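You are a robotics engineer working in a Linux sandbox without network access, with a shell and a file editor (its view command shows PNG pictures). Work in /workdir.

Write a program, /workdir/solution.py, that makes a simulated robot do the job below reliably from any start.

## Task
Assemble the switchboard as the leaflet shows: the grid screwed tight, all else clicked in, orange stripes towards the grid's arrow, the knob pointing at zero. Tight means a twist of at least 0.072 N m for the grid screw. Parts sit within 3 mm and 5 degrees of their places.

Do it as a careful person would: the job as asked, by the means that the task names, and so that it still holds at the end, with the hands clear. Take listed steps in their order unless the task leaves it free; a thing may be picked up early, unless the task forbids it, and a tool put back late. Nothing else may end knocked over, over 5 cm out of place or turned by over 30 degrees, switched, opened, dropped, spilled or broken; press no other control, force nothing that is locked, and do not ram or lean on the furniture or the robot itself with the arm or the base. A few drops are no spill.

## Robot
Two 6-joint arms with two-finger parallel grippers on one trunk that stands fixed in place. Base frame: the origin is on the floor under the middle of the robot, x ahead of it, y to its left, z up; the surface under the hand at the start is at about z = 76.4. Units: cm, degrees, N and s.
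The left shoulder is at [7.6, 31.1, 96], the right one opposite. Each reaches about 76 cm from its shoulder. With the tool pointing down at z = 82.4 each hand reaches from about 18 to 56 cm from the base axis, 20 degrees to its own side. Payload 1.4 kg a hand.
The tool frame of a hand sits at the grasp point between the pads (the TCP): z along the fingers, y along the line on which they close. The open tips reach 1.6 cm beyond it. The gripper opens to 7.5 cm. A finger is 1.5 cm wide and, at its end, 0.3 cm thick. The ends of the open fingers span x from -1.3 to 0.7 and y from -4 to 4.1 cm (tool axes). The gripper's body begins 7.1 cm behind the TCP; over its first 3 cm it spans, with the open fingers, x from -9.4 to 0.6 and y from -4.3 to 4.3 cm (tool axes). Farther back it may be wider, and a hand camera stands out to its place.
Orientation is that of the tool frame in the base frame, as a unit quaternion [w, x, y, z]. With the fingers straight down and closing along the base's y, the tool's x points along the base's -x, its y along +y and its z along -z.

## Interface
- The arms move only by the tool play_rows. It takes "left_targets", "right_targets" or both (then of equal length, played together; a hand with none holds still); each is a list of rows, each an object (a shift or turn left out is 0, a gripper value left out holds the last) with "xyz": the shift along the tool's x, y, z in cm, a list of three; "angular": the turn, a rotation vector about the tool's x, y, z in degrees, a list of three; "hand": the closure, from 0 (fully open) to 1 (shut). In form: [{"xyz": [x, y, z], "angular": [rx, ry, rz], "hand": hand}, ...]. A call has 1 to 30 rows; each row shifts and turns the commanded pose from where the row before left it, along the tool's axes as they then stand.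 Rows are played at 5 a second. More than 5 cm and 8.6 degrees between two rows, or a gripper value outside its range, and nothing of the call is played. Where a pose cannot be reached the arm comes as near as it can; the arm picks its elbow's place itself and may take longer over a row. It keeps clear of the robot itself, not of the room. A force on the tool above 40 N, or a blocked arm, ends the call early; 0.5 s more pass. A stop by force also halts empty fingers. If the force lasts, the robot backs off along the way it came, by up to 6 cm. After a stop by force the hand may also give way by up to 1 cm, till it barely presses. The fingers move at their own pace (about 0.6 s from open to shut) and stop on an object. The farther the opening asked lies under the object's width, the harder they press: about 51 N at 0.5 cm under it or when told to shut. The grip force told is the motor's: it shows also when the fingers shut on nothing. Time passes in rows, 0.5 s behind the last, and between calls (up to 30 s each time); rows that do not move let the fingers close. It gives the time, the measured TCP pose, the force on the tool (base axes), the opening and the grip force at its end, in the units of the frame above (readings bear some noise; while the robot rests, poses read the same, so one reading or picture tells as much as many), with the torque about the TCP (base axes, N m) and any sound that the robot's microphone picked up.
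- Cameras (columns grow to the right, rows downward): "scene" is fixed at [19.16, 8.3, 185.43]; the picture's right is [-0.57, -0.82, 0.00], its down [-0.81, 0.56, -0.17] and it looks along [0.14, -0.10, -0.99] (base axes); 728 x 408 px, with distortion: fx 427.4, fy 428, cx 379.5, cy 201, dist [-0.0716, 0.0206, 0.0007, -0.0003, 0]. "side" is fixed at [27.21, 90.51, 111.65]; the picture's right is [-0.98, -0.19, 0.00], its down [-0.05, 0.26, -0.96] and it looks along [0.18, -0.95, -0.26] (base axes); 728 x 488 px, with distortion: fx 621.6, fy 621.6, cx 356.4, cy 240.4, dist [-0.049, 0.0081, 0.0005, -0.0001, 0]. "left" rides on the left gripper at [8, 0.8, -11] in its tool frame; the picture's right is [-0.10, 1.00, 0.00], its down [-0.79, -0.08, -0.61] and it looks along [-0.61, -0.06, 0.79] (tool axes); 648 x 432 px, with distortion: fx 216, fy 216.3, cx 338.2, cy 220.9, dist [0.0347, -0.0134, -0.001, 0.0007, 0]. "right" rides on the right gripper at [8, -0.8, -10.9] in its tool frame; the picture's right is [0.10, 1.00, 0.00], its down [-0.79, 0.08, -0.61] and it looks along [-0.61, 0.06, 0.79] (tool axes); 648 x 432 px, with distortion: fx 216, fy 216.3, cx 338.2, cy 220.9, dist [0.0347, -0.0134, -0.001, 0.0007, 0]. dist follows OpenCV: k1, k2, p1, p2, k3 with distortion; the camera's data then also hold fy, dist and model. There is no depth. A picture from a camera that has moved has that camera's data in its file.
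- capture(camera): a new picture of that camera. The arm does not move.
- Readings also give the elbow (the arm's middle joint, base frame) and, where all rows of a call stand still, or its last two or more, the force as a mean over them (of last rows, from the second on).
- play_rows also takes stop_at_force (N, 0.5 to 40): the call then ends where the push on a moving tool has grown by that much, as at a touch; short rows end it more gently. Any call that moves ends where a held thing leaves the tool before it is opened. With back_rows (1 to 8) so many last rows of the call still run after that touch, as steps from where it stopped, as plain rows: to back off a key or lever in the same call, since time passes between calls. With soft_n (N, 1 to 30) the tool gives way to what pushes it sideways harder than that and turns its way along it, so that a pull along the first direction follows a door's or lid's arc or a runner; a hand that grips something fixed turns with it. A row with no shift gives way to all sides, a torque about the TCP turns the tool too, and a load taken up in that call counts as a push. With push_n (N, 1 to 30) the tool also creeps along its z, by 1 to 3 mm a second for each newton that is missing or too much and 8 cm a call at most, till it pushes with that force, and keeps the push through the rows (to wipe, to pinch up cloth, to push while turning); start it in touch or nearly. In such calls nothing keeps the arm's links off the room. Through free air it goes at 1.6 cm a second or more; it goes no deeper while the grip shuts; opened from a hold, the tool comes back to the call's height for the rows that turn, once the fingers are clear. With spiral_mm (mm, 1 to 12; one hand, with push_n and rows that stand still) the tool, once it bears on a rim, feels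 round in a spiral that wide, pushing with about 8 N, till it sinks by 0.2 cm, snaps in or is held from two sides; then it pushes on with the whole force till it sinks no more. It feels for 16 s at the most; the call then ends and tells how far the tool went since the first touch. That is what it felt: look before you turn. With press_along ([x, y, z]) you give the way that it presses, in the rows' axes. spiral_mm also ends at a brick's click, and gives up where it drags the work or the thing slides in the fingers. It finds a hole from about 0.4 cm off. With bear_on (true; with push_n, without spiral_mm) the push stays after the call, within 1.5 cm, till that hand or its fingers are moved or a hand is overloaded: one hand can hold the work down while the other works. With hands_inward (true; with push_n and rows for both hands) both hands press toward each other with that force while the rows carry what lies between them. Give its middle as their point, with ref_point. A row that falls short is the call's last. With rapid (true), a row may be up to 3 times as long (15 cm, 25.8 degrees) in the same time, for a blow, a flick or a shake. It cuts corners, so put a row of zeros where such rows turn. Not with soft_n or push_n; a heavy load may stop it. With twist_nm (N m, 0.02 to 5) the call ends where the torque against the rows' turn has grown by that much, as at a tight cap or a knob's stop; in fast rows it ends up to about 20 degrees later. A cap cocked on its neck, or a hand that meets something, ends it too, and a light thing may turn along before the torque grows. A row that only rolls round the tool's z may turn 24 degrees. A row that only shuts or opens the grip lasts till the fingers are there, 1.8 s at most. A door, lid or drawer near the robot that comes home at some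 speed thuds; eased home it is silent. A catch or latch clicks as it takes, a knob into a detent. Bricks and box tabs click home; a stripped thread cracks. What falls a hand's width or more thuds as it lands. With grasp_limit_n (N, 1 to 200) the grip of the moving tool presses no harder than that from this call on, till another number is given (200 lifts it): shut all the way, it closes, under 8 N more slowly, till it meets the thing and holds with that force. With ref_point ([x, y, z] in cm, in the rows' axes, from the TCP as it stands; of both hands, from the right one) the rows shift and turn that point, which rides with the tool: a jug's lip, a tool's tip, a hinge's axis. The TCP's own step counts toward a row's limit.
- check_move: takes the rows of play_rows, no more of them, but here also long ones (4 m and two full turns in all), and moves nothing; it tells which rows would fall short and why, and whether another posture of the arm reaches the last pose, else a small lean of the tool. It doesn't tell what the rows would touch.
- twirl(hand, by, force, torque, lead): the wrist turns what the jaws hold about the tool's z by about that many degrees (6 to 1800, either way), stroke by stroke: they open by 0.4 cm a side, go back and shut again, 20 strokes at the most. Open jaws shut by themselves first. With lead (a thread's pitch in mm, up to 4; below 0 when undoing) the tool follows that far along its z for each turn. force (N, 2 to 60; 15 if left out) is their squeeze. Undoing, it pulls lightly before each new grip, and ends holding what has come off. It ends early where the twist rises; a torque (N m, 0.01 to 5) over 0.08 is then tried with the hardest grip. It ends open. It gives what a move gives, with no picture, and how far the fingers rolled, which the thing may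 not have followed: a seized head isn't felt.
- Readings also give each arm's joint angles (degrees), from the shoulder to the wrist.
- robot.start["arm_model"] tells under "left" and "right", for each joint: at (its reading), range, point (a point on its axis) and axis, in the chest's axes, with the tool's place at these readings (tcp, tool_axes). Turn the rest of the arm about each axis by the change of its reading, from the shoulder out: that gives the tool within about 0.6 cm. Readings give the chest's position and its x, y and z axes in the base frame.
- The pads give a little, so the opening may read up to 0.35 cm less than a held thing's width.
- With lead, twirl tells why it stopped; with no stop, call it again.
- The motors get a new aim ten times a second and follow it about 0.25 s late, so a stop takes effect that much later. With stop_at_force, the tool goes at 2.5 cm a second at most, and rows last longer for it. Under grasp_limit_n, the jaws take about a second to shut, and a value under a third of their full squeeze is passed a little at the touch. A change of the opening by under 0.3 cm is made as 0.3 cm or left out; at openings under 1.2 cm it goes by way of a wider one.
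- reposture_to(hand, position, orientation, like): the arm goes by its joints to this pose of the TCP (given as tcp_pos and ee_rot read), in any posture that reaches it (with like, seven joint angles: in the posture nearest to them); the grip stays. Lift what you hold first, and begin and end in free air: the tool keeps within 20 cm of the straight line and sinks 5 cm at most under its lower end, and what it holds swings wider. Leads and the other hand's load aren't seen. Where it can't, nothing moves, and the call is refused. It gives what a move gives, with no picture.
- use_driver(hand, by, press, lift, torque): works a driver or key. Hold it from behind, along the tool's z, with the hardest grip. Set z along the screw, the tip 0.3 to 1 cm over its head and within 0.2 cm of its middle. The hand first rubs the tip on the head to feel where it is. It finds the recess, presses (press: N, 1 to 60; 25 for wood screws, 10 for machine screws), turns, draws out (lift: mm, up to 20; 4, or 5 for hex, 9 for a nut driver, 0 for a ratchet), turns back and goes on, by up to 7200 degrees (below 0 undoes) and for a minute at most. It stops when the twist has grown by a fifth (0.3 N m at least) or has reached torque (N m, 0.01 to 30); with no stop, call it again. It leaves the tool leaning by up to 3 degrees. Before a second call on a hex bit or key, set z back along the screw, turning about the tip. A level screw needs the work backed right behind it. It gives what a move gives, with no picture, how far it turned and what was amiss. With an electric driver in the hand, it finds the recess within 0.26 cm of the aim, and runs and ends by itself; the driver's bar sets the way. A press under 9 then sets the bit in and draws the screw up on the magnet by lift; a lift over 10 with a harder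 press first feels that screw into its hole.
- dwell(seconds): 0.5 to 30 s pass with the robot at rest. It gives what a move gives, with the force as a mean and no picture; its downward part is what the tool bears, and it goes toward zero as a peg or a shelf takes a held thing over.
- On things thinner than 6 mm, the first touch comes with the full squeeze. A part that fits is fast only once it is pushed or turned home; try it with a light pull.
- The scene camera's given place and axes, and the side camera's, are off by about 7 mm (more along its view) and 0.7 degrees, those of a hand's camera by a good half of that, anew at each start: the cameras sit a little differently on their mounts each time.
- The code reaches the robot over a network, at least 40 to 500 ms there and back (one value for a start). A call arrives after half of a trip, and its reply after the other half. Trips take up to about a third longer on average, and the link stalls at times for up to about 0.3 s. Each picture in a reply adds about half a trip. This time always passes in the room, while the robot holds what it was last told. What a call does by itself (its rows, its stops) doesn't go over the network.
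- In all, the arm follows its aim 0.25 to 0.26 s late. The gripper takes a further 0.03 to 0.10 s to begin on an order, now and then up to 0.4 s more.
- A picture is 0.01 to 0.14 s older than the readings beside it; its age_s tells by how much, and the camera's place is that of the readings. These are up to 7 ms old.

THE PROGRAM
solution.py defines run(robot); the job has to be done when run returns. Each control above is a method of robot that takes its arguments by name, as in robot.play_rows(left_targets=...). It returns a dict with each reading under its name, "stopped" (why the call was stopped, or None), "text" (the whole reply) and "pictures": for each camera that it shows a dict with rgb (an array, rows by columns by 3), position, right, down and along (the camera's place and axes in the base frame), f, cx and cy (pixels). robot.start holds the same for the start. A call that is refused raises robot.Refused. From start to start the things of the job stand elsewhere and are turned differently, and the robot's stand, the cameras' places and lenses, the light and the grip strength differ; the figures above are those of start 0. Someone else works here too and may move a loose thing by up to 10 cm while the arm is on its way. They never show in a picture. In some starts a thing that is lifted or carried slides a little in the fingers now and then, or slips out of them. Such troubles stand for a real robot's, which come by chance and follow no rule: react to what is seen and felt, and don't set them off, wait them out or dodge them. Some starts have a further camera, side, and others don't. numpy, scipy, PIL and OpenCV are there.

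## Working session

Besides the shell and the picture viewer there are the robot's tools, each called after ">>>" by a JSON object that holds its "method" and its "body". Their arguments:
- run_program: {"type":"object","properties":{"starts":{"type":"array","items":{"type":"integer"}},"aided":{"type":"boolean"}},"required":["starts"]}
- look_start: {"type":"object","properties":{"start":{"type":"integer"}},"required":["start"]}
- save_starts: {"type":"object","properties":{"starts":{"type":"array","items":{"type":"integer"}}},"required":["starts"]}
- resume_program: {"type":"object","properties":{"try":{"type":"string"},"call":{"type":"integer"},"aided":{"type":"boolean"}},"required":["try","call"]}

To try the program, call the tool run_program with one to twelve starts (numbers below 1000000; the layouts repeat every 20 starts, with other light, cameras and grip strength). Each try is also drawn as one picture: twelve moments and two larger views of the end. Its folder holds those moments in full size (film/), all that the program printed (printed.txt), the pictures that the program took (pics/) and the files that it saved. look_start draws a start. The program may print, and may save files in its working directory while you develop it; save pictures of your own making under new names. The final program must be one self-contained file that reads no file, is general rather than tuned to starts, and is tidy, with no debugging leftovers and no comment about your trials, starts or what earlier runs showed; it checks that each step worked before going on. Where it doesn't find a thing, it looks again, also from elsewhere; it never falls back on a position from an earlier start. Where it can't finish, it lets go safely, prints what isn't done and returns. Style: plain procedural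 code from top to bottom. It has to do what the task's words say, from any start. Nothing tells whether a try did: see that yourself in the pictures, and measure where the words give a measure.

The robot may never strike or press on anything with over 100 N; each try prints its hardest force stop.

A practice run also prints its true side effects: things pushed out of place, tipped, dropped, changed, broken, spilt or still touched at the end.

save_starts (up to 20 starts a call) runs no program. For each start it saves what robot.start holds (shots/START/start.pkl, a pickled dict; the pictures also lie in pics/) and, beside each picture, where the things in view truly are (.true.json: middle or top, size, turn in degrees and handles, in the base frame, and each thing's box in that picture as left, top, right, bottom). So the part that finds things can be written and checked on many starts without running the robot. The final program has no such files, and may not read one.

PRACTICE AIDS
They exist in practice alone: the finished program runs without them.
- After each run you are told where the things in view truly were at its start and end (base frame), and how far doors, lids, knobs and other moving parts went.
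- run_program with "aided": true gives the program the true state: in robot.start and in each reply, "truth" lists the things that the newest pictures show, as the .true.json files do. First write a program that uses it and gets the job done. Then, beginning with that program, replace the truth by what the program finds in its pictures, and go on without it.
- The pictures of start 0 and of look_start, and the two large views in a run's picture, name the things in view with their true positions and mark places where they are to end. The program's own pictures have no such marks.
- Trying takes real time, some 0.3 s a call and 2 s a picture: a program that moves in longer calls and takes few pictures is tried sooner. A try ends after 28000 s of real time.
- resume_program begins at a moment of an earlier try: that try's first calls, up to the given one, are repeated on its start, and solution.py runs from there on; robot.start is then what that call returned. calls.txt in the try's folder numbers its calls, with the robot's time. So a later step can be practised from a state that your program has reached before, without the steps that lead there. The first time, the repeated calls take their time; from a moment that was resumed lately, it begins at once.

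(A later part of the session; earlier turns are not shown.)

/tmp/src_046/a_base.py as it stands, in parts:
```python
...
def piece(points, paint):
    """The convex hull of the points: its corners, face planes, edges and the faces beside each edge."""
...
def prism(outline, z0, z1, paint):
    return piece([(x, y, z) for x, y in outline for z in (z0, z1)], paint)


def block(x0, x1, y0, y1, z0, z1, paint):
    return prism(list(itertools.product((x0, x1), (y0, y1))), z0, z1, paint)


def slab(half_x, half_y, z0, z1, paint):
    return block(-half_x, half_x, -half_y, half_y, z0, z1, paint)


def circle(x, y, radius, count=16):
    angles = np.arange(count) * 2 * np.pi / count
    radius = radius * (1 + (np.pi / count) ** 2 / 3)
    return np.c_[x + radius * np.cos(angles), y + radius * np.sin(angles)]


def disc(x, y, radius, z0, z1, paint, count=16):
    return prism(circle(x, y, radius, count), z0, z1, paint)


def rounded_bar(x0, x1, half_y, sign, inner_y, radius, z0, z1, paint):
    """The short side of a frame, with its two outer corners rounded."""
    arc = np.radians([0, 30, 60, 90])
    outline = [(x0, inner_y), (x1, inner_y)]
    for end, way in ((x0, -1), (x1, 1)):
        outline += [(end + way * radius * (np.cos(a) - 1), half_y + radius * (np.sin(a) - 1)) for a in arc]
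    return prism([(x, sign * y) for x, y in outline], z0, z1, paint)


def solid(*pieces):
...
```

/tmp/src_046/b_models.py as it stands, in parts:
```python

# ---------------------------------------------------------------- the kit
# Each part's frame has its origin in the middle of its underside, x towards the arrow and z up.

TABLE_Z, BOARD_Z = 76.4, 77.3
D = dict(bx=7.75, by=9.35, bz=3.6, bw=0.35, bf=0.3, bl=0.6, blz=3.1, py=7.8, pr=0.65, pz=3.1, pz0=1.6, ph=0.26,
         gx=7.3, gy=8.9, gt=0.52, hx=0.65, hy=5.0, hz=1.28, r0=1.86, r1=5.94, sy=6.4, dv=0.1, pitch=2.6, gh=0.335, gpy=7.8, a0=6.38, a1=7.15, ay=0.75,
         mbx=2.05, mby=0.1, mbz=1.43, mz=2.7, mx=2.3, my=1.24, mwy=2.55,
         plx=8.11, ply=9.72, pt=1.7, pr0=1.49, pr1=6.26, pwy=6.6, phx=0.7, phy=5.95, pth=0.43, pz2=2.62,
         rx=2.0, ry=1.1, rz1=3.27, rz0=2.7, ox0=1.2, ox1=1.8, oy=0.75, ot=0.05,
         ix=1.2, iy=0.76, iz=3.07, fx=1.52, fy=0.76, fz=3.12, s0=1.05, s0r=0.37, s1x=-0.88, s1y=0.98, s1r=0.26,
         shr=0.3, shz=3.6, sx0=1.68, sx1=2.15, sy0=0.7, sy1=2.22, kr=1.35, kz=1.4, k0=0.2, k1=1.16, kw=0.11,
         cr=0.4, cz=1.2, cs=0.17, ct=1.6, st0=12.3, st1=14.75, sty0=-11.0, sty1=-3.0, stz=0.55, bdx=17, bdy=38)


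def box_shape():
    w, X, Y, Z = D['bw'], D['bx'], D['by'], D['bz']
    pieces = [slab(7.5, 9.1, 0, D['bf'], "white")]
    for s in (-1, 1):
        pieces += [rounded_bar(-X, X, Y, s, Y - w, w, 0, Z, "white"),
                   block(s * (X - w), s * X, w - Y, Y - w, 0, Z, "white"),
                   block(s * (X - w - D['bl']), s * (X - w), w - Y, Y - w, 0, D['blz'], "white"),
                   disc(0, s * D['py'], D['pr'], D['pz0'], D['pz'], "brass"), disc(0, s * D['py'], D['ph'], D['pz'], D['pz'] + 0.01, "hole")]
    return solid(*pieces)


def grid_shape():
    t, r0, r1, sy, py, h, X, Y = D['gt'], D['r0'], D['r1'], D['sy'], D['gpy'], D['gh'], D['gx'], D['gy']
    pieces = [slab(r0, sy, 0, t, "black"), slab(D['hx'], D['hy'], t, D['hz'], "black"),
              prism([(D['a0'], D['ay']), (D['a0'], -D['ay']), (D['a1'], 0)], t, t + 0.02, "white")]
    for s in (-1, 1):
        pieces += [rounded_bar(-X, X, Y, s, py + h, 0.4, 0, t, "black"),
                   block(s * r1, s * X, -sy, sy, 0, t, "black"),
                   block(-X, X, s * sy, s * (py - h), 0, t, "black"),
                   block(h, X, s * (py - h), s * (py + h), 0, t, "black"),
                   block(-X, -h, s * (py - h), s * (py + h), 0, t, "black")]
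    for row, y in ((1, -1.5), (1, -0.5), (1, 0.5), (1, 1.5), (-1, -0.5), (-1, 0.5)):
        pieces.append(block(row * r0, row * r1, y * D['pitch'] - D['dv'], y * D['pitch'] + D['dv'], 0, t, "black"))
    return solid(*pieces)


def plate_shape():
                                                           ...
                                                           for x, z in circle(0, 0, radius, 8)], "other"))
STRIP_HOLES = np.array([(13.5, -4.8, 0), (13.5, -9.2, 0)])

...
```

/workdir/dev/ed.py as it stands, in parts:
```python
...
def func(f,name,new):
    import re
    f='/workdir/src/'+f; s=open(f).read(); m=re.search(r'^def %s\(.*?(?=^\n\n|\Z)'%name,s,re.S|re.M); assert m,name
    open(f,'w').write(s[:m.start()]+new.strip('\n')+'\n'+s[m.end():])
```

```bash
cd /workdir; python3 - <<'E'
s=open('src/b_models.py').read()
head='''

# ---------------------------------------------------------------- the kit
# Each part's frame has its origin in the middle of its underside, x towards the arrow and z up.

TABLE_Z, BOARD_Z = 76.4, 77.3


def box_shape():
    pieces = [slab(7.5, 9.1, 0, 0.3, "white")]
    for s in (-1, 1):
        pieces += [rounded_bar(7.75, s * 9.0, s * 9.35, 0.35, 3.6, "white"),
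                   block(s * 7.4, s * 7.75, -9, 9, 0, 3.6, "white"), block(s * 6.8, s * 7.4, -9, 9, 0, 3.1, "white"),
                   disc(0, s * 7.8, 0.65, 1.6, 3.1, "brass"), disc(0, s * 7.8, 0.26, 3.1, 3.11, "hole")]
    return solid(*pieces)


def grid_shape():
    top = 0.52
    pieces = [slab(1.86, 6.4, 0, top, "black"), slab(0.65, 5.0, top, 1.28, "black"),
              prism([(6.38, 0.75), (6.38, -0.75), (7.15, 0)], top, top + 0.02, "white")]
    for s in (-1, 1):
        pieces += [rounded_bar(7.3, s * 8.135, s * 8.9, 0.4, top, "black"),
                   block(s * 5.94, s * 7.3, -6.4, 6.4, 0, top, "black"),
                   block(-7.3, 7.3, s * 6.4, s * 7.465, 0, top, "black"),
                   block(0.335, 7.3, s * 7.465, s * 8.135, 0, top, "black"),
                   block(-7.3, -0.335, s * 7.465, s * 8.135, 0, top, "black")]
    for row, y in ((1, -3.9), (1, -1.3), (1, 1.3), (1, 3.9), (-1, -1.3), (-1, 1.3)):
        pieces.append(block(row * 1.86, row * 5.94, y - 0.1, y + 0.1, 0, top, "black"))
    return solid(*pieces)


def plate_shape():
    under, top = 1.27, 1.7
    pieces = [slab(1.49, 6.6, under, top, "gold"), slab(0.7, 5.95, top, 2.62, "gold")]
    for s in (-1, 1):
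        pieces += [rounded_bar(8.11, s * 9.0, s * 9.72, 0.7, top, "gold"),
                   block(s * 7.8, s * 8.11, -9, 9, 0, top, "gold"),
                   block(s * 6.26, s * 7.8, -6.6, 6.6, under, top, "gold"),
                   block(-7.8, 7.8, s * 6.6, s * 9, under, top, "gold")]
    return solid(*pieces)


def module_shape(half_y, paint, *details):
    return solid(slab(2.05, half_y - 0.1, 0, 1.43, "slate"), slab(2.3, half_y, 1.43, 2.7, paint), *details)


def rocker_shape():
    paddle = [(x, y, z) for y in (-1.1, 1.1) for x, top in ((-2, 2.7), (2, 3.27)) for z in (2.5, top)]
    stripe = [(x, y, z + rise) for y in (-0.75, 0.75) for x, z in ((1.2, 3.156), (1.8, 3.2415)) for rise in (0, 0.05)]
    return module_shape(1.24, "white", piece(paddle, "white"), piece(stripe, "orange"))


def knob_shape():
    rings = [(x, y, z) for radius, z in ((1.35, 0), (1.35, 1.36), (1.19, 1.57)) for x, y in circle(0, 0, radius, 24)]
    return solid(piece(rings, "black"), block(0.2, 1.16, -0.11, 0.11, 1.57, 1.58, "white"))


def rod(paint, *ends, count=10):
    """A round piece of the screwdriver, from places along y and the radii there."""
    return piece([(x, y, 1.55 + z) for y, radius in ends for x, z in circle(0, 0, radius, count)], paint)


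SHAPES = dict(
    table=solid(block(-60, 150, -150, 150, -5, 0, "cloth")),
    board=solid(slab(17, 38, -0.9, 0, "wood"), block(12.3, 14.75, -11, -3, 0, 0.55, "wood"),
                *[block(2, 14, y - 0.4, y + 0.4, 0, 0.8, "wood") for y in (16.5, 32.5)]),
    box=box_shape(), grid=grid_shape(), plate=plate_shape(), rocker=rocker_shape(), knob=knob_shape(),
    indicator=module_shape(1.24, "white", slab(1.2, 0.76, 2.7, 3.07, "red")),
    fuse=module_shape(1.24, "black", slab(1.52, 0.76, 2.7, 3.12, "slate")),
    socket=module_shape(2.55, "white", disc(1.05, 0, 0.37, 2.7, 2.71, "hole"),
                        *[disc(-0.88, y, 0.26, 2.7, 2.71, "hole") for y in (-0.98, 0.98)]),
    regulator=module_shape(2.55, "grey", disc(0, 0, 0.3, 2.7, 3.6, "grey"),
                           *[block(1.68, 2.15, s * 0.7, s * 2.22, 2.7, 2.73, "orange") for s in (-1, 1)]),
    driver=solid(rod("yellow", (10.1, 1.2), (8.4, 1.6)), rod("black", (8.4, 1.6), (4.8, 1.6), (2.3, 1.2)),
                 rod("yellow", (2.3, 1.2), (0.1, 1.1)), rod("steel", (0.1, 0.26), (-8.8, 0.26)),
                 rod("black", (-8.8, 0.26), (-10.0, 0.26))),
    screw=solid(disc(0, 0, 0.4, 1.2, 1.6, "steel"), disc(0, 0, 0.17, 0, 1.2, "steel")))
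DRIVER_WITH_BERTH = solid(*SHAPES["driver"].pieces, rod("other", (0.1, 0.55), (-10.8, 1.1), count=8))

# The holes of the strip on the board in which the screws are packed.
'''
tail=s[s.index('STRIP_HOLES = '):]
open('src/b_models.py','w').write(head+tail)
import sys; sys.path.insert(0,'dev')
from ed import *
func('a_base.py','rounded_bar','''
def rounded_bar(half_x, inner_y, outer_y, radius, height, paint):
    """The short side of a frame, with its two outer corners rounded."""
    arc = np.radians([0, 30, 60, 90])
    outline = [(-half_x, inner_y), (half_x, inner_y)]
    for way in (-1, 1):
        outline += zip(way * (half_x + radius * (np.cos(arc) - 1)), outer_y + np.sign(outer_y) * radius * (np.sin(arc) - 1))
    return prism(outline, 0, height, paint)
''')
E
python3 - <<'E'
import numpy as np
def load(d):
    g={}
    for f in ('a_base','b_models'): exec(open(f'{d}/{f}.py').read(),g)
    return g
a,b=load('/tmp/src_046'),load('/workdir/src')
for k in list(a['SHAPES'])+['D']:
    A,B=(g['SHAPES'].get(k,g['DRIVER_WITH_BERTH']) for g in (a,b))
    srt=lambda c:np.array(sorted(map(tuple,c.round(4))))
    print(k,len(A.pieces)==len(B.pieces),max(np.abs(srt(p.corners)-srt(q.corners)).max() for p,q in zip(A.pieces,B.pieces)),len(A.edges),len(B.edges),len(A.planes),len(B.planes),(A.paints==B.paints).all())
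E
grep -n "D\[" src/*.py | head; grep -n "SHAPES.items\|in SHAPES" src/*.py; cat src/c_edges.py src/d_arms.py
```

```text
table True 0.0 696 696 6 6 True
board True 0.0 232 232 24 24 True
box True 0.0 508 508 122 122 True
grid True 0.0 445 445 125 125 True
plate True 0.0 340 340 72 72 True
rocker True 0.0 60 60 24 24 True
indicator True 0.0 44 44 18 18 True
fuse True 0.0 48 48 18 18 True
socket True 0.0 184 184 66 66 True
regulator True 0.0 112 112 42 42 True
knob True 0.0 132 132 56 56 True
driver True 0.0 200 200 70 70 True
screw True 0.0 96 96 36 36 True
D True 0.0 248 248 80 80 True


# ---------------------------------------------------------------- fitting solids to the edges in a picture

GAMMA = 1.6


def make_view(picture):
    axes = np.array([picture["right"], picture["down"], picture["along"]], float).T
    u, _, v = np.linalg.svd(axes)
    return Record(rgb=np.asarray(picture["rgb"], np.float32), pose=pose(picture["position"], u @ v),
                  focal=np.array([picture["f"], picture.get("fy", picture["f"])]),
                  centre=np.array([picture["cx"], picture["cy"]]),
                  dist=np.array(picture.get("dist", np.zeros(5)), float))


def pixels(view, local):
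    """Where points, given in the camera's frame, show in the picture."""
    xy = np.clip(local[..., :2] / np.maximum(local[..., 2:], 0.5), -2, 2)
    x, y = xy[..., 0], xy[..., 1]
    k1, k2, p1, p2, k3 = view.dist
    r2 = x * x + y * y
    near = np.minimum(r2, 4.0)
    bend = 1 + near * (k1 + near * (k2 + near * k3))
    return view.centre + view.focal * np.stack([x * bend + 2 * p1 * x * y + p2 * (r2 + 2 * x * x),
                                                y * bend + 2 * p2 * x * y + p1 * (r2 + 2 * y * y)], -1)


def project(view, points):
    return pixels(view, carry(inv(view.pose), points))


def sight_lines(view, spots):
    matrix = np.array([[view.focal[0], 0, view.centre[0]], [0, view.focal[1], view.centre[1]], [0, 0, 1]])
    xy = cv2.undistortPoints(np.asarray(spots, float).reshape(-1, 1, 2), matrix, view.dist)[:, 0]
    return np.c_[xy, np.ones(len(xy))] @ view.pose[:3, :3].T


def in_picture(view, local, margin=3):
    spots = pixels(view, local)
    size = np.array(view.rgb.shape[1::-1])
    return (local[..., 2] > 2) & ((spots > margin) & (spots < size - 1 - margin)).all(-1)


def sample(image, spots):
    spots = spots.astype(np.float32)
    return cv2.remap(image, spots[..., 0], spots[..., 1], cv2.INTER_LINEAR, borderMode=cv2.BORDER_REPLICATE)


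def stress_hue(change):
    """Colour changes with their hue part enlarged, since shadows leave that part alone."""
    mean = change.mean(-1, keepdims=True)
    return (mean + 2.2 * (change - mean)) / np.sqrt(3)


def edge_points(view, bodies, others, spacing):
    """Points along those edges of the bodies that should show, with the colour step expected across each."""
    eye, found = view.pose[:3, 3], []
    for index, body in enumerate(bodies):
        shape, to_camera = body.shape, inv(view.pose) @ body.pose
        facing = np.einsum("eij,ej->ei", shape.beside, carry(inv(body.pose), eye) - shape.edges[:, 0]) > 0
        crease = (shape.beside[:, 0] * shape.beside[:, 1]).sum(1) < 0.75
        edges = shape.edges[(facing[:, 0] != facing[:, 1]) | (facing.all(1) & crease)]
        ends = carry(to_camera, edges)
        shown = in_picture(view, ends).any(1) & (ends[..., 2] > 2).all(1)
        if not shown.any():
            continue
        edges, ends = edges[shown], ends[shown]
        length = norm(np.diff(pixels(view, ends), axis=1)[:, 0], axis=1) + 1e-6
        total = np.cumsum(length)
        step = min(spacing, max(1.5, total[-1] / 150))
        stops = np.arange(step / 2, total[-1], step)
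        at = np.searchsorted(total, stops)
        way = edges[at, 1] - edges[at, 0]
        found.append(np.c_[np.full(len(at), index), edges[at, 1] - way * ((total[at] - stops) / length[at])[:, None],
                           unit(way)])
    found = np.vstack(found + [np.zeros((0, 7))])
    marks = Record(body=found[:, 0].astype(int), point=found[:, 1:4], way=found[:, 4:])
    local, _, across = place_marks(view, bodies, marks)
    offsets = np.array([-2.2, -0.5, 0.5, 2.2])[:, None, None] * np.c_[across / view.focal, np.zeros(len(local))]
    rays = (local / local[:, 2:] + offsets).reshape(-1, 3) @ view.pose[:3, :3].T
    depth, which, paint, normal = cast(bodies + others, eye, rays)
    depth, which, paint = depth.reshape(4, -1), which.reshape(4, -1), paint.reshape(4, -1)
    colour = COLOURS[paint] + np.log(np.interp(normal[:, 2], (-1, 0, 1), (0.35, 0.62, 1))).reshape(4, -1, 1)
    steps = stress_hue(np.diff(colour, axis=0))
    steps[:, (paint[1:3] == PAINT["steel"]).all(0)] = 0
    size = norm(steps, axis=2)
    slack = 0.1 + local[:, 2] * 3 / view.focal[0]
    own = ((which[1:3] == marks.body) & (np.abs(depth[1:3] - local[:, 2]) < slack)).any(0)
    good = (own & (depth[1:3].min(0) > local[:, 2] - slack) & in_picture(view, local) & (size[1] > 0.22)
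            & (np.maximum(size[0], size[2]) < 0.7 * size[1]) & (paint != PAINT["other"]).all(0))
    shiny = (paint[1:3] == PAINT["steel"]).any(0) & np.isin(paint[1:3], (PAINT["wood"], PAINT["cloth"])).any(0)
    steps[1, shiny] -= steps[1, shiny].mean(1, keepdims=True)
    return Record(body=marks.body[good], point=marks.point[good], way=marks.way[good], step=steps[1][good])


def place_marks(view, bodies, marks):
    """Edge points in the camera's frame and in the picture, and the picture's direction across their edges."""
    frames = (inv(view.pose) @ np.array([body.pose for body in bodies]))[marks.body]
    local = np.einsum("nij,nj->ni", frames[:, :3, :3], marks.point) + frames[:, :3, 3]
    spots = pixels(view, local)
    along = unit(pixels(view, local + 0.02 * np.einsum("nij,nj->ni", frames[:, :3, :3], marks.way)) - spots)
    return local, spots, np.c_[-along[:, 1], along[:, 0]]


def edge_responses(view, spots, across, step, reach):
    """How well each place within reach across each edge shows the expected step, and the peaks' exact places."""
    along = np.c_[across[:, 1], -across[:, 0]]
    line = spots[:, None] + np.arange(-reach - 2, reach + 3)[:, None] * across[:, None]
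    profile = (sum(sample(view.rgb, line + k * along[:, None]) for k in (-1.2, 0, 1.2)) / 3 + 10) ** GAMMA
    change = profile[:, 2:] - profile[:, :-2]
    weight = stress_hue(unit(step))[:, None] / ((profile[:, 3:-1] + profile[:, 1:-3]) * GAMMA / 2)
    before, here, after = ((change[:, k:k + 2 * reach + 1] * weight).sum(2) for k in range(3))
    peak = (here >= before) & (here > after)
    exact = np.arange(-reach, reach + 1) + np.where(peak, (after - before) / (2 * (2 * here - before - after) + 1e-9), 0)
    strength = np.clip(here / (0.3 * np.minimum(norm(step, axis=1), 1.0)[:, None] + 0.04), 0, 1.5)
    return strength, peak, exact


def mark_slopes(view, local, across, pivot):
    """Pixels that each edge point moves across its edge for each cm and degree that its body moves."""
    scaled = across * view.focal / local[:, 2:]
    shift = np.c_[scaled, -(scaled * local[:, :2]).sum(1) / local[:, 2]] @ view.pose[:3, :3].T
    return np.c_[shift, np.radians(np.cross(carry(view.pose, local) - pivot, shift))]


def middle_of(body):
    return carry(body.pose, body.shape.middle)


# ---------------------------------------------------------------- the arms' geometry
# Joints: swivel, shoulder, elbow, wrist pitch, wrist lean and roll, all in degrees.

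SHOULDER_OUT, UPPER_ARM, FOREARM, ELBOW_KINK, WRIST = 2.0, 26.4, 25.24, 13.75, 7.39
WRIST_TO_TCP = np.array([4.4, 0.0, 16.64])
JOINT_LIMITS = np.array([[-148, -88, 2, -88, -88, -118], [173, 118, 175, 88, 88, 118]], float)
DOWN = np.diag([-1.0, 1.0, -1.0])

# What the motors cannot tell: joint offsets, the arm's footing, sag, a rest that changes as the arm moves,
# and how the camera sits on the hand.
ERROR_MEAN = np.r_[0, 0.7, 0.6, 0, 0, 0, 0, 0, 0.2, 0, -1.0, 0, 0.25, -0.1, 0.05, 0.7, -0.6, np.zeros(12)]
ERROR_DOUBT = np.r_[0.7, 0.5, 0.6, 2.2, 1.8, 3.0, 0.9, 0.6, 0.3, 0.25, 0.3, 0.4, 0.3, 0.3, 0.3, 0.3, 0.4,
                    0.06, 0.07, 0.04, 0.13, 0.13, 0.13, np.zeros(6)]
REST, MOUNT = slice(17, 23), slice(23, 29)


def turns(axis, angles):
    """Rotation matrices about one of the three axes."""
    angles = np.radians(angles)
    result = np.zeros(np.shape(angles) + (3, 3))
    a, b = (axis + 1) % 3, (axis + 2) % 3
    result[..., axis, axis] = 1
    result[..., a, a] = result[..., b, b] = np.cos(angles)
    result[..., b, a], result[..., a, b] = np.sin(angles), -np.sin(angles)
    return result


def poses(places, axes):
    result = np.zeros(np.broadcast_shapes(np.shape(places)[:-1], np.shape(axes)[:-2]) + (4, 4))
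    result[..., :3, :3], result[..., :3, 3], result[..., 3, 3] = axes, places, 1
    return result


def pointing(place, yaw=0.0, pitch=0.0, lean=0.0):
    """A tool pose with the fingers down, its camera behind them as seen along yaw, tipped forward by pitch."""
    return poses(place, turns(2, yaw) @ turns(1, -np.asarray(pitch)) @ turns(0, lean) @ DOWN)


def link_angles(joints):
    return np.cumsum(joints[..., 1:4], -1) - (0, ELBOW_KINK, 0)


def arm_links(joints):
    """The elbow and the two wrist joints, from the shoulder."""
    angles, lengths = np.radians(link_angles(joints)), (UPPER_ARM, FOREARM, WRIST)
    out, up = SHOULDER_OUT + np.cumsum(np.sin(angles) * lengths, -1), np.cumsum(np.cos(angles) * lengths, -1)
    swivel = np.radians(joints[..., :1])
    return np.stack([out * np.cos(swivel), out * np.sin(swivel), up], -1)


def arm_pose(joints):
    axes = (turns(2, joints[..., 0]) @ turns(1, link_angles(joints)[..., 2]) @ turns(0, joints[..., 4])
            @ turns(2, joints[..., 5]))
    return poses(arm_links(joints)[..., 2, :] + axes @ WRIST_TO_TCP, axes)


def arm_joints(tools):
    """The joints for tool poses given from the shoulder; where the arm is too short, the elbow reads below 14."""
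    wrist = tools[..., :3, 3] - tools[..., :3, :3] @ WRIST_TO_TCP
    swivel = np.degrees(np.arctan2(wrist[..., 1], wrist[..., 0]))
    axes = turns(2, -swivel) @ tools[..., :3, :3]
    slope = np.arctan2(axes[..., 0, 2], axes[..., 2, 2]) % (2 * np.pi)
    out = norm(wrist[..., :2], axis=-1) - SHOULDER_OUT - WRIST * np.sin(slope)
    up = wrist[..., 2] - WRIST * np.cos(slope)
    bend = np.arccos(np.clip((out ** 2 + up ** 2 - UPPER_ARM ** 2 - FOREARM ** 2) / (2 * UPPER_ARM * FOREARM), -1, 1))
    shoulder = np.degrees(np.arctan2(out, up) - np.arctan2(FOREARM * np.sin(bend), UPPER_ARM + FOREARM * np.cos(bend)))
    elbow = np.degrees(bend) + ELBOW_KINK
    return np.stack([swivel, shoulder, elbow, np.degrees(slope) - shoulder - elbow,
                     -np.degrees(np.arcsin(np.clip(axes[..., 1, 2], -1, 1))),
                     np.degrees(np.arctan2(axes[..., 1, 0], axes[..., 1, 1]))], -1)


def joint_room(joints):
    """Degrees left to the nearest joint limit, or to the stretched elbow."""
    room = np.minimum(joints - JOINT_LIMITS[0], JOINT_LIMITS[1] - joints).min(-1)
    return np.minimum(room, (joints[..., 2] - ELBOW_KINK - 14) / 2)


def wrist_levers(joints):
    """For each joint of the wrist: the lever (cm) by which a push from below on the fingertips turns it."""
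    steps = 0.01 * np.diag((0, 0, 0, 1, 1, 1))
    heights = [arm_pose(joints[..., None, :] + sign * steps)[..., 2, :] @ (0, 0, 1.3, 1) for sign in (1, -1)]
    return np.degrees(heights[0] - heights[1]) / 0.02


def joint_errors(error, joints):
    upper, fore, wrist = np.moveaxis(np.sin(np.radians(link_angles(joints))), -1, 0)
    a, b, c, d, e = error[12:17]
    sag = [0 * upper, a * (upper - 0.7) + b * (fore - 0.9), c * (fore - 0.9), d * wrist,
           e * np.sin(np.radians(joints[..., 4])), 0 * upper]
    return error[:6] + np.stack(sag, -1)


def true_pose(hand, joints, error=None):
    """Where the tool truly is when the motors read these joints."""
    error = hand.error if error is None else error
    tool = nudged(hand.shoulder, error[6:12]) @ arm_pose(joints + joint_errors(error, joints))
    return poses(tool[..., :3, 3] + error[17:20], turn(error[20:23]) @ tool[..., :3, :3])


def joints_for(hand, tools):
    """What the motors have to read for the tool to be truly at these poses."""
    error, tools = hand.error, np.asarray(tools)
    tools = poses(tools[..., :3, 3] - error[17:20], turn(-error[20:23]) @ tools[..., :3, :3])
    wanted = arm_joints(inv(nudged(hand.shoulder, error[6:12])) @ tools)
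    joints = wanted - joint_errors(error, wanted - joint_errors(error, wanted - error[:6]))
    return np.where(wanted[..., 2:3] < ELBOW_KINK + 1, wanted, joints)


def tool_of(hand):
    return true_pose(hand, hand.joints)


def mount_of(hand):
    return nudged(hand.mount, hand.error[MOUNT])
```

```bash
cd /workdir; cat src/e_track.py
```

```text
# ---------------------------------------------------------------- keeping track of the arms' errors and the parts
# One Kalman filter holds both arms' errors and a twist for each thing. Every picture refines them together.

world = Record(robot=None, reply=None, hands=[], things=[], clicks=0, undone=[], doubt=np.zeros((0, 0)))
TABLE = Record(shape=SHAPES["table"], pose=flat(0, 0, TABLE_Z))
SHELF = Record(shape=solid(block(-15, 17.2, -45, 45, 79.7, 87, "other")), pose=np.eye(4))
Thing = type("Thing", (Record,), dict(__eq__=object.__eq__, __ne__=object.__ne__, __hash__=object.__hash__))


def new_slot(doubts):
    size = len(world.doubt)
    world.doubt = np.pad(world.doubt, (0, len(doubts)))
    world.doubt[size:, size:] = np.diag(np.square(doubts))
    return slice(size, len(world.doubt))


def add_thing(kind, frame, doubts):
    thing = Thing(kind=kind, shape=SHAPES[kind], pose=frame, slot=new_slot(doubts), holder=None, grip=None,
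                  host=None, lost=False, duds=[])
    world.things.append(thing)
    return thing


def root_host(thing):
    return thing if thing.host is None else root_host(thing.host)


def family(thing):
    """A thing with all that has been put into it."""
    return [thing] + [part for child in world.things if child.host is thing for part in family(child)]


def loosen(thing, doubts):
    """Add to the doubt of a thing's pose, as the six standard deviations of a twist. What sits in it goes along."""
    root = np.zeros((len(world.doubt), 6))
    for part in family(thing):
        root[part.slot] = lever(middle_of(part) - middle_of(thing)) * doubts
    world.doubt += root @ root.T


def put(thing, frame, doubts):
    """Forget what was known of a thing's pose, but for how it sits in its host."""
    change, move = np.eye(len(world.doubt)), frame @ inv(thing.pose)
    parts = family(thing)
    for part in parts:
        part.pose, part.lost = move @ part.pose, False
    for part in parts:
        change[part.slot, thing.slot] -= lever(middle_of(part) - middle_of(thing))
        if thing.host is not None:
            change[part.slot, thing.host.slot] = lever(middle_of(part) - middle_of(thing.host))
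    world.doubt = change @ world.doubt @ change.T
    loosen(thing, doubts)


def lever(offset):
    """Turns a twist about a point into the same twist about the point at this offset from it."""
    result = np.eye(6)
    result[:3, 3:] = np.radians(np.cross(np.eye(3), offset).T)
    return result


def both_axes(frame):
    return np.kron(np.eye(2), frame[:3, :3])


def tool_slopes(hand):
    """How the tool's twist depends on all that the filter holds."""
    tool, slopes = tool_of(hand), np.zeros((6, len(world.doubt)))
    for index, step in enumerate(0.01 * np.eye(len(hand.error))[:REST.stop]):
        slopes[:, hand.slot.start + index] = twist_between(tool, true_pose(hand, hand.joints, hand.error + step)) / 0.01
    return slopes


def thing_slopes(thing, tools):
    """How a thing's twist about its middle depends on all that the filter holds; in a hand it is kept in tool axes."""
    slopes = np.zeros((6, len(world.doubt)))
    slopes[:, thing.slot] = np.eye(6)
    if thing.holder is None:
        return slopes
    tool = tool_of(thing.holder)
    return both_axes(tool) @ slopes + lever(middle_of(thing) - tool[:3, 3]) @ tools[thing.holder.name]


def set_holder(thing, hand):
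    """From now on the thing rides with this hand, or with none."""
    tools = {each.name: tool_slopes(each) for each in world.hands}
    change = np.eye(len(world.doubt))
    change[thing.slot] = thing_slopes(thing, tools)
    if thing.holder is not None:
        thing.holder.held = None
    thing.holder = hand
    if hand is not None:
        tool = tool_of(hand)
        change[thing.slot] = both_axes(tool).T @ (change[thing.slot] - lever(middle_of(thing) - tool[:3, 3]) @ tools[hand.name])
        hand.held, thing.grip = thing, inv(tool) @ thing.pose
    world.doubt = change @ world.doubt @ change.T


def note_joints(hand, joints):
    """The arm has moved: the changeable rest of its error fades, and what it holds goes along."""
    keep = np.exp(-norm((joints - hand.joints) * (1, 1, 1, 0.7, 0.7, 0.4)) / 25 - 0.02)
    rest = np.arange(len(world.doubt))[hand.slot][REST]
    hand.error[REST] *= keep
    world.doubt[rest] *= keep
    world.doubt[:, rest] *= keep
    world.doubt[rest, rest] += (1 - keep ** 2) * ERROR_DOUBT[REST] ** 2
    hand.joints = joints
    if hand.held is not None:
        hand.held.pose = tool_of(hand) @ hand.held.grip


def remember():
    return ([hand.error.copy() for hand in world.hands], [(thing.pose, thing.grip) for thing in world.things],
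            world.doubt.copy())


def restore(memory, change=None):
    """Go back to a remembered state, plus a change to it."""
    change = np.zeros(len(memory[2])) if change is None else change
    world.doubt = memory[2].copy()
    for hand, error in zip(world.hands, memory[0]):
        hand.error = error + change[hand.slot]
    for thing, (frame, grip) in zip(world.things, memory[1]):
        if thing.holder is None:
            thing.pose = nudged(frame, change[thing.slot], carry(frame, thing.shape.middle))
        else:
            thing.grip = nudged(grip, change[thing.slot], carry(grip, thing.shape.middle))
            thing.pose = tool_of(thing.holder) @ thing.grip


def root_of(covariance):
    values, vectors = np.linalg.eigh(covariance)
    return vectors * np.sqrt(np.maximum(values, 0))


def hand_bodies(hand):
    tool = tool_of(hand)
    return [Record(shape=PALM, pose=tool)] + [Record(shape=finger, pose=tool @ flat(0, side * hand.width / 2, 0))
                                              for finger, side in zip(FINGERS, (1, -1))]


def robot_bodies(hand):
    """What of the robot may stand before this hand's camera."""
    bodies = hand_bodies(hand) + [Record(shape=SHELF.shape, pose=flat(0.8, 0, 0))]
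    for arm in world.hands:
        joints = arm.shoulder[:3, 3] + np.vstack([np.zeros(3), arm_links(arm.joints)])
        links = [(joints[0], joints[1]), (joints[1], joints[2])] + [(joints[2], tool_of(arm)[:3, 3])] * (arm is not hand)
        bodies += [Record(shape=LINK, pose=pose(start, turn_onto(UP, end - start))) for start, end in links]
    return bodies


def scenery(but=()):
    """All that is known to lie or stand about."""
    things = [thing for thing in world.things if not thing.lost and thing not in but]
    return things + [TABLE, SHELF] + [Record(shape=SURROUNDINGS, pose=board.pose) for board in world.things[:1]]


def measure_marks(view, bodies, marks, reach):
    """For edge points: what the picture shows across them, and how they move with all that the filter holds."""
    tools = {hand.name: tool_slopes(hand) for hand in world.hands if hand is view.hand or hand.held is not None}
    local, spots, across = place_marks(view, bodies, marks)
    tool = tool_of(view.hand)
    camera = lever(view.pose[:3, 3] - tool[:3, 3]) @ tools[view.hand.name]
    camera[:, view.hand.slot][:, MOUNT] = both_axes(tool)
    slopes = -mark_slopes(view, local, across, view.pose[:3, 3]) @ camera
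    for index, body in enumerate(bodies):
        mine = marks.body == index
        slopes[mine] += mark_slopes(view, local[mine], across[mine], middle_of(body)) @ thing_slopes(body, tools)
    return edge_responses(view, spots, across, marks.step, reach) + (slopes,)


def best_draw(strength, peak, slopes):
    """Of many random moves of the edge points along their slopes, the one that brings most of them onto edges."""
    reach = strength.shape[1] // 2
    squares, ways = np.linalg.eigh(slopes.T @ slopes / len(slopes))
    count = int(np.clip((squares > 0.25).sum(), 1, 6))
    slopes, strength = slopes @ ways[:, -count:], (np.minimum(strength, 1) * peak).astype(np.float32)
    rows = np.arange(len(slopes))[:, None] * (2 * reach + 1) + reach
    random, mean, spread = np.random.default_rng(0), np.zeros(count), np.eye(count)
    for blur in np.geomspace(max(reach / 7, 1.2), 1.0, 4):
        soft = np.max([np.roll(strength, k, 1) * np.exp(-0.5 * (k / blur) ** 2)
                       for k in range(-int(2.5 * blur), int(2.5 * blur) + 1)], axis=0)
        soft[:, [0, -1]] = 0
        draws = mean + np.vstack([np.zeros(count), random.normal(size=(200 * count, count)) @ spread.T])
        score = soft.ravel()[rows + np.clip(np.rint(slopes @ draws.T), -reach, reach).astype(int)].mean(0)
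        best = draws[np.argsort(0.004 * (draws ** 2).sum(1) - score)[:25]]
        mean, spread = best[0], root_of(0.6 * np.atleast_2d(np.cov(best.T)) + 0.0004 * np.eye(count))
    return ways[:, -count:] @ mean


def best_move(strength, peak, exact, slopes, state, scale, pixel_doubt=0.8):
    """The state, in units of its doubt, that best fits the edges near the edge points. Stray edges weigh little."""
    rows, change = np.arange(len(slopes)), np.zeros(len(state))
    for _ in range(5):
        miss = exact - (slopes @ change)[:, None]
        chosen = (peak * strength / (1 + (miss / (1.5 * scale)) ** 2)).argmax(1)
        miss, sure = miss[rows, chosen], np.minimum((peak * strength)[rows, chosen], 1)
        weight = (sure / (1 + (miss / scale) ** 2) / pixel_doubt) ** 2
        normal = slopes.T @ (slopes * weight[:, None]) + np.eye(len(state))
        change += np.linalg.solve(normal, slopes.T @ (weight * miss) - state - change)
    return state + change, normal, (np.abs(miss) < 0.9) & (sure > 0.35)


def fair_shares(marks, found, count):
    """Each body's count of edge points and the share found. A body that has slid along one of its axes still shows
    the edges that run that way, so the worst of the axes weighs more."""
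    at = 3 * marks.body + np.abs(marks.way).argmax(1)
    shown, hits = (np.bincount(at, weights, 3 * count).reshape(count, 3) for weights in (None, found))
    plain = hits.sum(1) / np.maximum(shown.sum(1), 1)
    return shown.sum(1), (plain + ((hits + 8 * plain[:, None]) / (shown + 8)).min(1)) / 2


def fit_things(view, bodies):
    """Update the filter from the bodies' edges in a hand's picture.

    Returns for each body how many edge points should show, and which share of them was found."""
    memory, root = remember(), root_of(world.doubt)
    others, state, spread = hand_bodies(view.hand) + scenery(bodies), np.zeros(len(root)), None
    shown = np.zeros(len(bodies), int)
    for stage in range(5):
        view.pose = tool_of(view.hand) @ mount_of(view.hand)
        others[:3] = hand_bodies(view.hand)
        if stage < 2 and spread is not None and spread < 4:
            continue
        if stage < 4:
            marks = edge_points(view, bodies, others, 9 if stage < 2 else 5)
        if len(marks.body) < 5:
            restore(memory)
            return shown, shown * 0.0
        if spread is None:
            spread = 2.5 * np.percentile(norm(measure_marks(view, bodies, marks, 1)[3] @ root, axis=1), 75)
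        reach = int(np.clip(spread if stage == 0 else spread / 3, 5, 36)) if stage < 2 else (4, 2, 2)[stage - 2]
        strength, peak, exact, slopes = measure_marks(view, bodies, marks, reach)
        if stage < 2 and spread >= 4:
            narrow = (1, 0.4)[stage]
            state = state + narrow * best_draw(strength, peak, narrow * slopes @ root)
        elif stage >= 2:
            state, normal, found = best_move(strength, peak, exact, slopes @ root, state, (1.5, 0.8, 0.5)[stage - 2])
        restore(memory, root @ state)
    world.doubt = root @ np.linalg.solve(normal, root.T)
    view.pose = tool_of(view.hand) @ mount_of(view.hand)
    return fair_shares(marks, found, len(bodies))


# ---------------------------------------------------------------- where a hand's camera sits, from its view of the fingers

def finger_marks(view, width):
    """Points on the outlines of both fingers, and the picture's direction out of the finger at each."""
    parts = [(a + (b - a) * share, b - a) for a, b in zip(FINGER_OUTLINE[:-1], FINGER_OUTLINE[1:])
             for share in np.linspace(0, 1, int(2.5 * norm(b - a)) + 4)[1:-1]]
    points, ways = np.transpose(parts, (1, 0, 2))
    sides = np.repeat([1, -1], len(points))[:, None]
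    mirror = np.where([False, True, False], sides, 1)
    points, ways = np.tile(points + (0, width / 2, 0), (2, 1)) * mirror, np.tile(ways, (2, 1)) * mirror
    spots = project(view, points)
    along = unit(project(view, points + 0.02 * unit(ways)) - spots)
    return carry(inv(view.pose), points), spots, np.c_[along[:, 1], -along[:, 0]] * sides


def fit_mount(nominal, views):
    """The camera's true pose in the tool's frame, its covariance, and the share of the outlines that was found."""
    root = np.eye(6)
    root[:3, :3], root[3:, 3:] = nominal[:3, :3] * (0.25, 0.25, 0.5), 0.25 * np.eye(3)
    state = np.zeros(6)
    for stage, reach in enumerate((26, 9, 4, 2, 2)):
        found = []
        for view in views:
            view.pose = nudged(nominal, root @ state)
            local, spots, across = finger_marks(view, view.width)
            found.append(edge_responses(view, spots, across, np.ones((len(spots), 3)), reach)
                         + (-mark_slopes(view, local, across, view.pose[:3, 3]) @ root,))
        strength, peak, exact, slopes = map(np.concatenate, zip(*found))
        if stage < 2:
            narrow = (1, 0.35)[stage]
            state = state + narrow * best_draw(strength, peak, narrow * slopes)
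        else:
            state, normal, found = best_move(strength, peak, exact, slopes, state, reach / 3, 0.45)
    return nudged(nominal, root @ state), root @ np.linalg.solve(normal, root.T), found.mean()
```

```bash
cd /workdir; python3 - <<'E'
import re
s=open('src/h_find.py').read()
skip={'evidence','screw_cover','screw_misfit','screw_frames','grey_patches','fit_screw','screw_at','refit_screw','convincing','offers_at','seeds_of','search','relief'}
for m in re.split(r'\n\n\n',s):
    n=re.match(r'def (\w+)',m)
    print(('... '+n[1]) if n and n[1] in skip else m+'\n')
E
```

```text
# ---------------------------------------------------------------- telling from colours what lies where
# A tone is a paint as it looks on a top face (even index) or on a side face (odd index).

TO_TONE = np.array([[1 / 3, 1 / 3, 1 / 3], [1, -1, 0], [0, 1, -1]])
TONES = (COLOURS @ TO_TONE.T)[:, None] + [(0, 0, 0), (-0.42, 0.07, 0.08)]
TONE_LEEWAYS = np.hypot(LEEWAYS[:, None], [(0, 0, 0), (0.045, 0.2, 0.25)])
TONES[PAINT["steel"]], TONE_LEEWAYS[PAINT["steel"]] = TONES[PAINT["steel"], 0] + (0, 0.02, 0.02), LEEWAYS[PAINT["steel"]]
TONES, TONE_LEEWAYS = TONES.reshape(-1, 3).astype(np.float32), TONE_LEEWAYS.reshape(-1, 3).astype(np.float32)
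STEEL = 2 * PAINT["steel"]

def tone_of(paint, normal):
    return 2 * paint + (normal[..., 2] < 0.55)

def spots_of(rows, columns):
    return np.stack(np.meshgrid(columns, rows), -1).reshape(-1, 2)

def balance(view):
    """Take out the camera's colour cast and the uneven light, by what the board and the cloth look like."""
    rows, columns = (np.arange(4, size, 9) for size in view.rgb.shape[:2])
    paint = cast(view.robot + scenery(), view.pose[:3, 3], sight_lines(view, spots_of(rows, columns)))[2]
    off = (np.log(view.rgb[np.ix_(rows, columns)].reshape(-1, 3) + 6) - COLOURS[paint]) @ TO_TONE.T
    grounds = [some for some in (paint == PAINT["wood"], paint == PAINT["cloth"]) if some.sum() > 40]
    if not grounds:
        return
    usual = np.mean([np.median(off[some], axis=0) for some in grounds], axis=0)
    plain = np.any(grounds, axis=0) & (np.abs(off - usual) < (0.8, 0.08, 0.1)).all(1)
    sums = cv2.GaussianBlur(np.c_[plain * (off - usual)[:, 0], plain].reshape(len(rows), -1, 2), (0, 0), 4.5)
    light = cv2.resize(sums[..., 0] / (sums[..., 1] + 0.02), view.rgb.shape[1::-1])[..., None]
    view.rgb = np.maximum((view.rgb + 6) * np.exp(-light - inv(TO_TONE) @ usual) - 6, 0).astype(np.float32)

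def long_runs(mask, length):
    """The part of a mask that holds straight runs of this length."""
    mask, runs = cv2.dilate(np.uint8(mask), np.ones((2, 2), np.uint8)), np.zeros(mask.shape, np.uint8)
    for angle in np.radians(range(0, 180, 6)):
        line, (x, y) = np.zeros((length, length), np.uint8), np.rint(length // 2 * np.r_[np.cos(angle), np.sin(angle)])
        cv2.line(line, (int(length // 2 - x), int(length // 2 - y)), (int(length // 2 + x), int(length // 2 + y)), 1)
        runs |= cv2.dilate(cv2.erode(mask, line, borderValue=0), line[::-1, ::-1])
    return cv2.dilate(runs, np.ones((5, 5), np.uint8)) > 0

def steel_evidence(light, red, green, surfaces, in_box, plain):
    """How much each pixel looks like a screw: grey against wood and cloth, a bright spot against the dark grid,
    and elsewhere as the plain evidence says."""
    near = np.ones((5, 5), np.uint8)
    ground, cloth, dark = (cv2.erode(np.uint8(np.isin(surfaces, [PAINT[name] for name in names])), near) > 0
                           for names in (("wood", "cloth"), ("cloth",), ("black", "brass", "hole")))
    pink = red - 0.31 * green
    bare = np.float32(cloth & (pink > 0.07) & (pink < 0.17))
    sums = cv2.GaussianBlur(np.dstack([bare * (pink - 0.096), bare]), (0, 0), 7)
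    pink -= cloth * np.maximum(sums[..., 0] / (sums[..., 1] + 0.02), 0)
    grey = np.clip((0.052 - pink) / 0.022, -2, 2) - cloth * np.clip((green - 0.1) / 0.02, 0, 4)
    spot = cv2.morphologyEx(cv2.morphologyEx(light, cv2.MORPH_CLOSE, near), cv2.MORPH_TOPHAT, np.ones((21, 21), np.uint8))
    shine = np.clip(np.minimum((spot - 0.27) / 0.08, grey + 1.5), -2, 2)
    steel = np.select([ground, dark & in_box], [grey, shine], np.minimum(0.5 * plain, 0.4))
    return np.minimum(steel, (light - 3.5) / 0.1)

... evidence
def window_round(view, point, radius):
    corners = project(view, point + radius * lattice((-1, 1), (-1, 1), (-0.7, 0.7)))
    return np.array([corners.min(0) - 3, corners.max(0) + 3])

def spread_directions(count):
    height, angle = np.linspace(-1, 1, 2 * count + 1)[1::2], np.arange(count) * np.pi * (3 - np.sqrt(5))
    return np.c_[np.sqrt(1 - height ** 2)[:, None] * np.c_[np.cos(angle), np.sin(angle)], height]

DIRECTIONS = spread_directions(120)

def skin_of(shape, count=700):
    """Points spread over a solid's surface, with their normals, areas and paints, and from where each one shows."""
    if hasattr(shape, "skin"):
        return shape.skin
    hulls, found = [ConvexHull(part.corners) for part in shape.pieces], []
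    cell = sum(hull.area for hull in hulls) / count
    for part, hull in zip(shape.pieces, hulls):
        triangles = hull.points[hull.simplices]
        areas = np.cumsum(norm(np.cross(triangles[:, 1] - triangles[:, 0], triangles[:, 2] - triangles[:, 0]), axis=1)) / 2
        index = np.arange(max(30, int(areas[-1] / cell)))
        at = np.searchsorted(areas, (index + 0.5) / len(index) * areas[-1])
        shares = (index[:, None] * (0.754878, 0.569840) + 0.5) % 1
        shares = np.where(shares.sum(1, keepdims=True) > 1, 1 - shares, shares)
        points = triangles[at, 0] + np.einsum("nk,nkj->nj", shares, triangles[at, 1:] - triangles[at, :1])
        found.append(np.c_[points, hull.equations[at, :3], np.full((len(at), 2), (areas[-1] / len(at), part.paint))])
    found, body = np.vstack(found), [Record(shape=shape, pose=np.eye(4))]
    outside = found[:, :3] + 0.015 * found[:, 3:6]
    shows = np.array([cast(body, 100 * way, outside - 100 * way)[0] > 1 for way in DIRECTIONS])
    keep = np.random.default_rng(0).permutation(np.flatnonzero(shows.any(0)))
    found = found[keep].astype(np.float32)
    shape.skin = Record(point=found[:, :3], normal=found[:, 3:6], area=found[:, 6], paint=found[:, 7].astype(int),
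                        shows=shows[:, keep] | (DIRECTIONS @ found[:, 3:6].T < 0.1))
    return shape.skin

def support(shape, frames, evidences, share=1.0):
    """For each pose of the solid: the evidence summed over the pixels that it would cover, and how many they are."""
    skin = skin_of(shape)
    some = slice(int(len(skin.point) * share))
    total, covered = np.zeros(len(frames)), np.zeros(len(frames))
    tone = 2 * skin.paint[some] + (frames[:, 2, :3].astype(np.float32) @ skin.normal[some].T < 0.55)
    for each in evidences:
        to_camera = (inv(each.view.pose) @ frames).astype(np.float32)
        local = np.swapaxes(to_camera[:, :3, :3] @ skin.point[some].T + to_camera[:, :3, 3:], 1, 2)
        eye = -np.einsum("nij,ni->nj", to_camera[:, :3, :3], to_camera[:, :3, 3])
        facing = np.maximum(eye @ skin.normal[some].T - (skin.normal * skin.point).sum(1)[some], 0)
        depth = np.maximum(local[..., 2], 2)
        column, row = np.moveaxis(np.rint((pixels(each.view, local) - each.low) / each.stride).astype(int), -1, 0)
        height, width = each.depth.shape
        inside = (column >= 0) & (column < width) & (row >= 0) & (row < height) & (depth > 2)
        at = np.where(inside, row * width + column, 0)
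        shows = skin.shows[((eye - shape.middle) @ DIRECTIONS.T).argmax(1), some]
        area = (inside & shows & (depth < each.depth.ravel()[at] + 0.4)) * facing * skin.area[some] / depth ** 3
        area *= each.view.focal.prod() / share
        total += (area * each.gains.ravel()[tone * (height * width) + at]).sum(1)
        covered += area.sum(1)
    return total, covered

# How each kind can lie: the turns from upright about its own x and y.
SIDES, ENDS, OVER = [(90, 0, 0), (-90, 0, 0)], [(0, 90, 0), (0, -90, 0)], [(180, 0, 0)]
RESTS = {kind: [turn(vector) for vector in [(0, 0, 0)] + others] for kinds, others in (
    (("box", "grid", "plate", "driver"), []),
    (("rocker", "indicator", "fuse", "socket", "regulator"), SIDES + OVER + ENDS),
    (("knob",), SIDES[:1] + OVER)) for kind in kinds}

... relief
def laid_down(shape, middles, axes, height_at):
    """Poses of the solid with its middle over these places, let down till it touches."""
    feet = np.vstack([shape.corners[::1 + len(shape.corners) // 40], skin_of(shape).point[:40]]) - shape.middle
    feet = feet @ np.swapaxes(axes, 1, 2)
    heights = (height_at(middles[:, None, :2] + feet[..., :2]) - feet[..., 2]).max(1)
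    return poses(np.c_[middles[:, :2], heights] - axes @ shape.middle, axes)

def rough_poses(body, seed, evidences, height_at):
    """Of many resting poses round the seed: the best upright one, and the best few with another rest or yaw."""
    shape, rests = body.shape, np.array(RESTS[body.kind])
    steps = shape.radius * (np.linspace(-0.45, 0.45, 4) if shape.radius < 6 else np.linspace(-0.7, 0.7, 12))
    rest, yaw, x, y = lattice(range(len(rests)), range(0, 360, 15), steps, steps).T
    axes, skin = turns(2, yaw) @ rests[rest.astype(int)], skin_of(shape)
    bulk = np.average(skin.point, axis=0, weights=skin.area) - shape.middle
    frames = laid_down(shape, seed[:2] + np.c_[x, y] - (axes @ bulk)[:, :2], axes, height_at)
    total, best = support(shape, frames, evidences, 0.2)[0], []
    for allowed in (rest == 0, True, True, True)[:2 + len(rests) // 2]:
        at = np.where(allowed, total, -np.inf).argmax()
        best.append(frames[at])
        total[(rest == rest[at]) & ((np.abs(wrap(yaw - yaw[at])) < 50) | (body.kind == "knob"))] = -np.inf
    return best

def polish(body, frame, evidences, height_at, doubts, rounds=6, count=120, share=0.5):
    """Move a resting pose till it has the most support. Returns it, its support and the pixels covered."""
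    shape, random = body.shape, np.random.default_rng(0)
    mean, spread, middle = np.zeros(6), np.diag(doubts), carry(frame, shape.middle)
    for _ in range(rounds):
        twists = mean + np.vstack([np.zeros(6), random.normal(size=(count, 6)) @ spread.T])
        axes = Rotation.from_rotvec(np.radians(twists[:, 3:])).as_matrix() @ frame[:3, :3]
        frames = laid_down(shape, middle + twists[:, :3], axes, height_at)
        frames[:, 2, 3] += twists[:, 2]
        total, covered = support(shape, frames, evidences, share)
        tilt = np.abs(axes[:, 2] @ np.array(RESTS[body.kind])[:, 2].T).max(1)
        order = np.argsort(covered.mean() * (twists[:, 2] ** 2 + 1.5 * (1 - tilt)) - total)
        best = twists[order[:count // 8]]
        mean, spread = best.mean(0), root_of(0.8 * np.cov(best.T) + 0.25 * spread @ spread.T)
    total, covered = support(shape, frames[order[:1]], evidences)
    return Record(kind=body.kind, shape=shape, pose=frames[order[0]], total=total[0], covered=covered[0])

def best_poses(body, seed, evidences, height_at):
    """The best supported pose near the seed, and the upright one too if it is not far behind."""
    tilt = 0.3 if body.shape.radius > 6 else 6
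    doubts = np.array([min(0.15 * body.shape.radius, 0.9)] * 2 + [0.1, tilt, tilt, 7])
    found = [polish(body, frame, evidences, height_at, doubts, 4, 64, 0.35)
             for frame in rough_poses(body, seed, evidences, height_at)]
    best = max(found, key=lambda each: each.total)
    kept = [best] + found[:1] * int(best.pose[2, 2] < 0.9 and found[0].total > 0.7 * best.total)
    return [polish(body, each.pose, evidences, height_at, 0.5 * doubts) for each in kept if each.total > 0]

... seeds_of
def covered_by(body, each):
    """The pixels of an evidence that the body would cover, with its depth and tone at each."""
    rays, eye = each.rays.reshape(-1, 3), each.view.pose[:3, 3]
    near = np.flatnonzero(norm(np.cross(unit(rays), middle_of(body) - eye), axis=1) < body.shape.radius)
    depth, _, paint, normal = cast([body], eye, rays[near])
    met = depth < each.depth.ravel()[near] + 0.4
    return near[met], depth[met], tone_of(paint, normal)[met]

def exact_support(body, evidences):
    """Like support, but pixel by pixel, so that small markings tell."""
    total, covered = 0.0, 0
    for each in evidences:
        at, _, tone = covered_by(body, each)
        total += each.gains.reshape(len(TONES), -1)[tone, at].sum() * each.stride ** 2
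        covered += len(at) * each.stride ** 2
    return total, covered

def explain(evidences, body):
    """What a body that has been found covers is no evidence for others."""
    for each in evidences:
        mask = np.zeros(each.depth.shape, np.uint8)
        mask.ravel()[covered_by(body, each)[0]] = 1
        each.gains[:, cv2.dilate(mask, np.ones((3, 3), np.uint8)) > 0] = 0

def fit_outline(body, views, others, doubts):
    """Refine a body's pose from its edges in pictures whose cameras' poses are known. Returns the share found."""
    start, pivot, root, state = body.pose, middle_of(body), np.diag(doubts), np.zeros(6)
    marks = [(view, edge_points(view, [body], view.robot + others, 4)) for view in views]
    marks, found = [(view, each) for view, each in marks if len(each.body)], []
    for reach in (4, 3, 2) if marks else ():
        measured = []
        for view, each in marks:
            local, spots, across = place_marks(view, [body], each)
            measured.append(edge_responses(view, spots, across, each.step, reach)
                            + (mark_slopes(view, local, across, pivot) @ root,))
        state, _, found = best_move(*map(np.concatenate, zip(*measured)), state, reach / 3)
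        body.pose = nudged(start, root @ state, pivot)
    return np.sum(found) / (len(found) + 3)

def pose_doubts(body):
    tilt = 0.3 if body.shape.radius > 6 else 7 if body.kind == "screw" else 3
    return np.array([0.2, 0.2, 0.08, tilt, tilt, max(tilt, 12 / body.shape.radius)])

VARIANTS = dict(grid=(180,), rocker=(180,), socket=(90, 180, 270), regulator=(90, 180, 270), knob=range(8, 360, 8))

def turned_right(offer, evidences, others, height_at):
    """Of the poses that share the offer's outline, the one that its markings speak for."""
    views, variants = [each.view for each in evidences], []
    fit_outline(offer, views, others, pose_doubts(offer))
    frames = [offer.pose] + [nudged(offer.pose, np.r_[0, 0, 0, 180 * offer.pose[:3, 0]], middle_of(offer))] * (offer.kind == "knob")
    for frame, yaw in itertools.product(frames, (0, *VARIANTS.get(offer.kind, ()))):
        variant = Record(kind=offer.kind, shape=offer.shape, pose=frame @ flat(0, 0, 0, yaw))
        if offer.kind in ("rocker", "socket", "regulator"):
            variant = polish(offer, variant.pose, evidences, height_at, pose_doubts(offer) * (1.5, 1.5, 1, 1, 1, 1), 5, 80)
            fit_outline(variant, views, others, pose_doubts(offer))
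        variant.total, variant.covered = exact_support(variant, evidences)
        variants.append(variant)
    best = max(variants, key=lambda variant: variant.total + 4 * variant.pose[2, 2] * np.sqrt(offer.covered) * (offer.kind == "knob"))
    best.share = fit_outline(best, views, others, pose_doubts(offer))
    return best

... screw_cover
... screw_frames
... grey_patches
... screw_misfit
... fit_screw
... screw_at
... refit_screw
... convincing
... offers_at
... search
def worth(offer):
    return 0 if offer is None else max(offer.total, 0.2 * offer.covered) * offer.share
```

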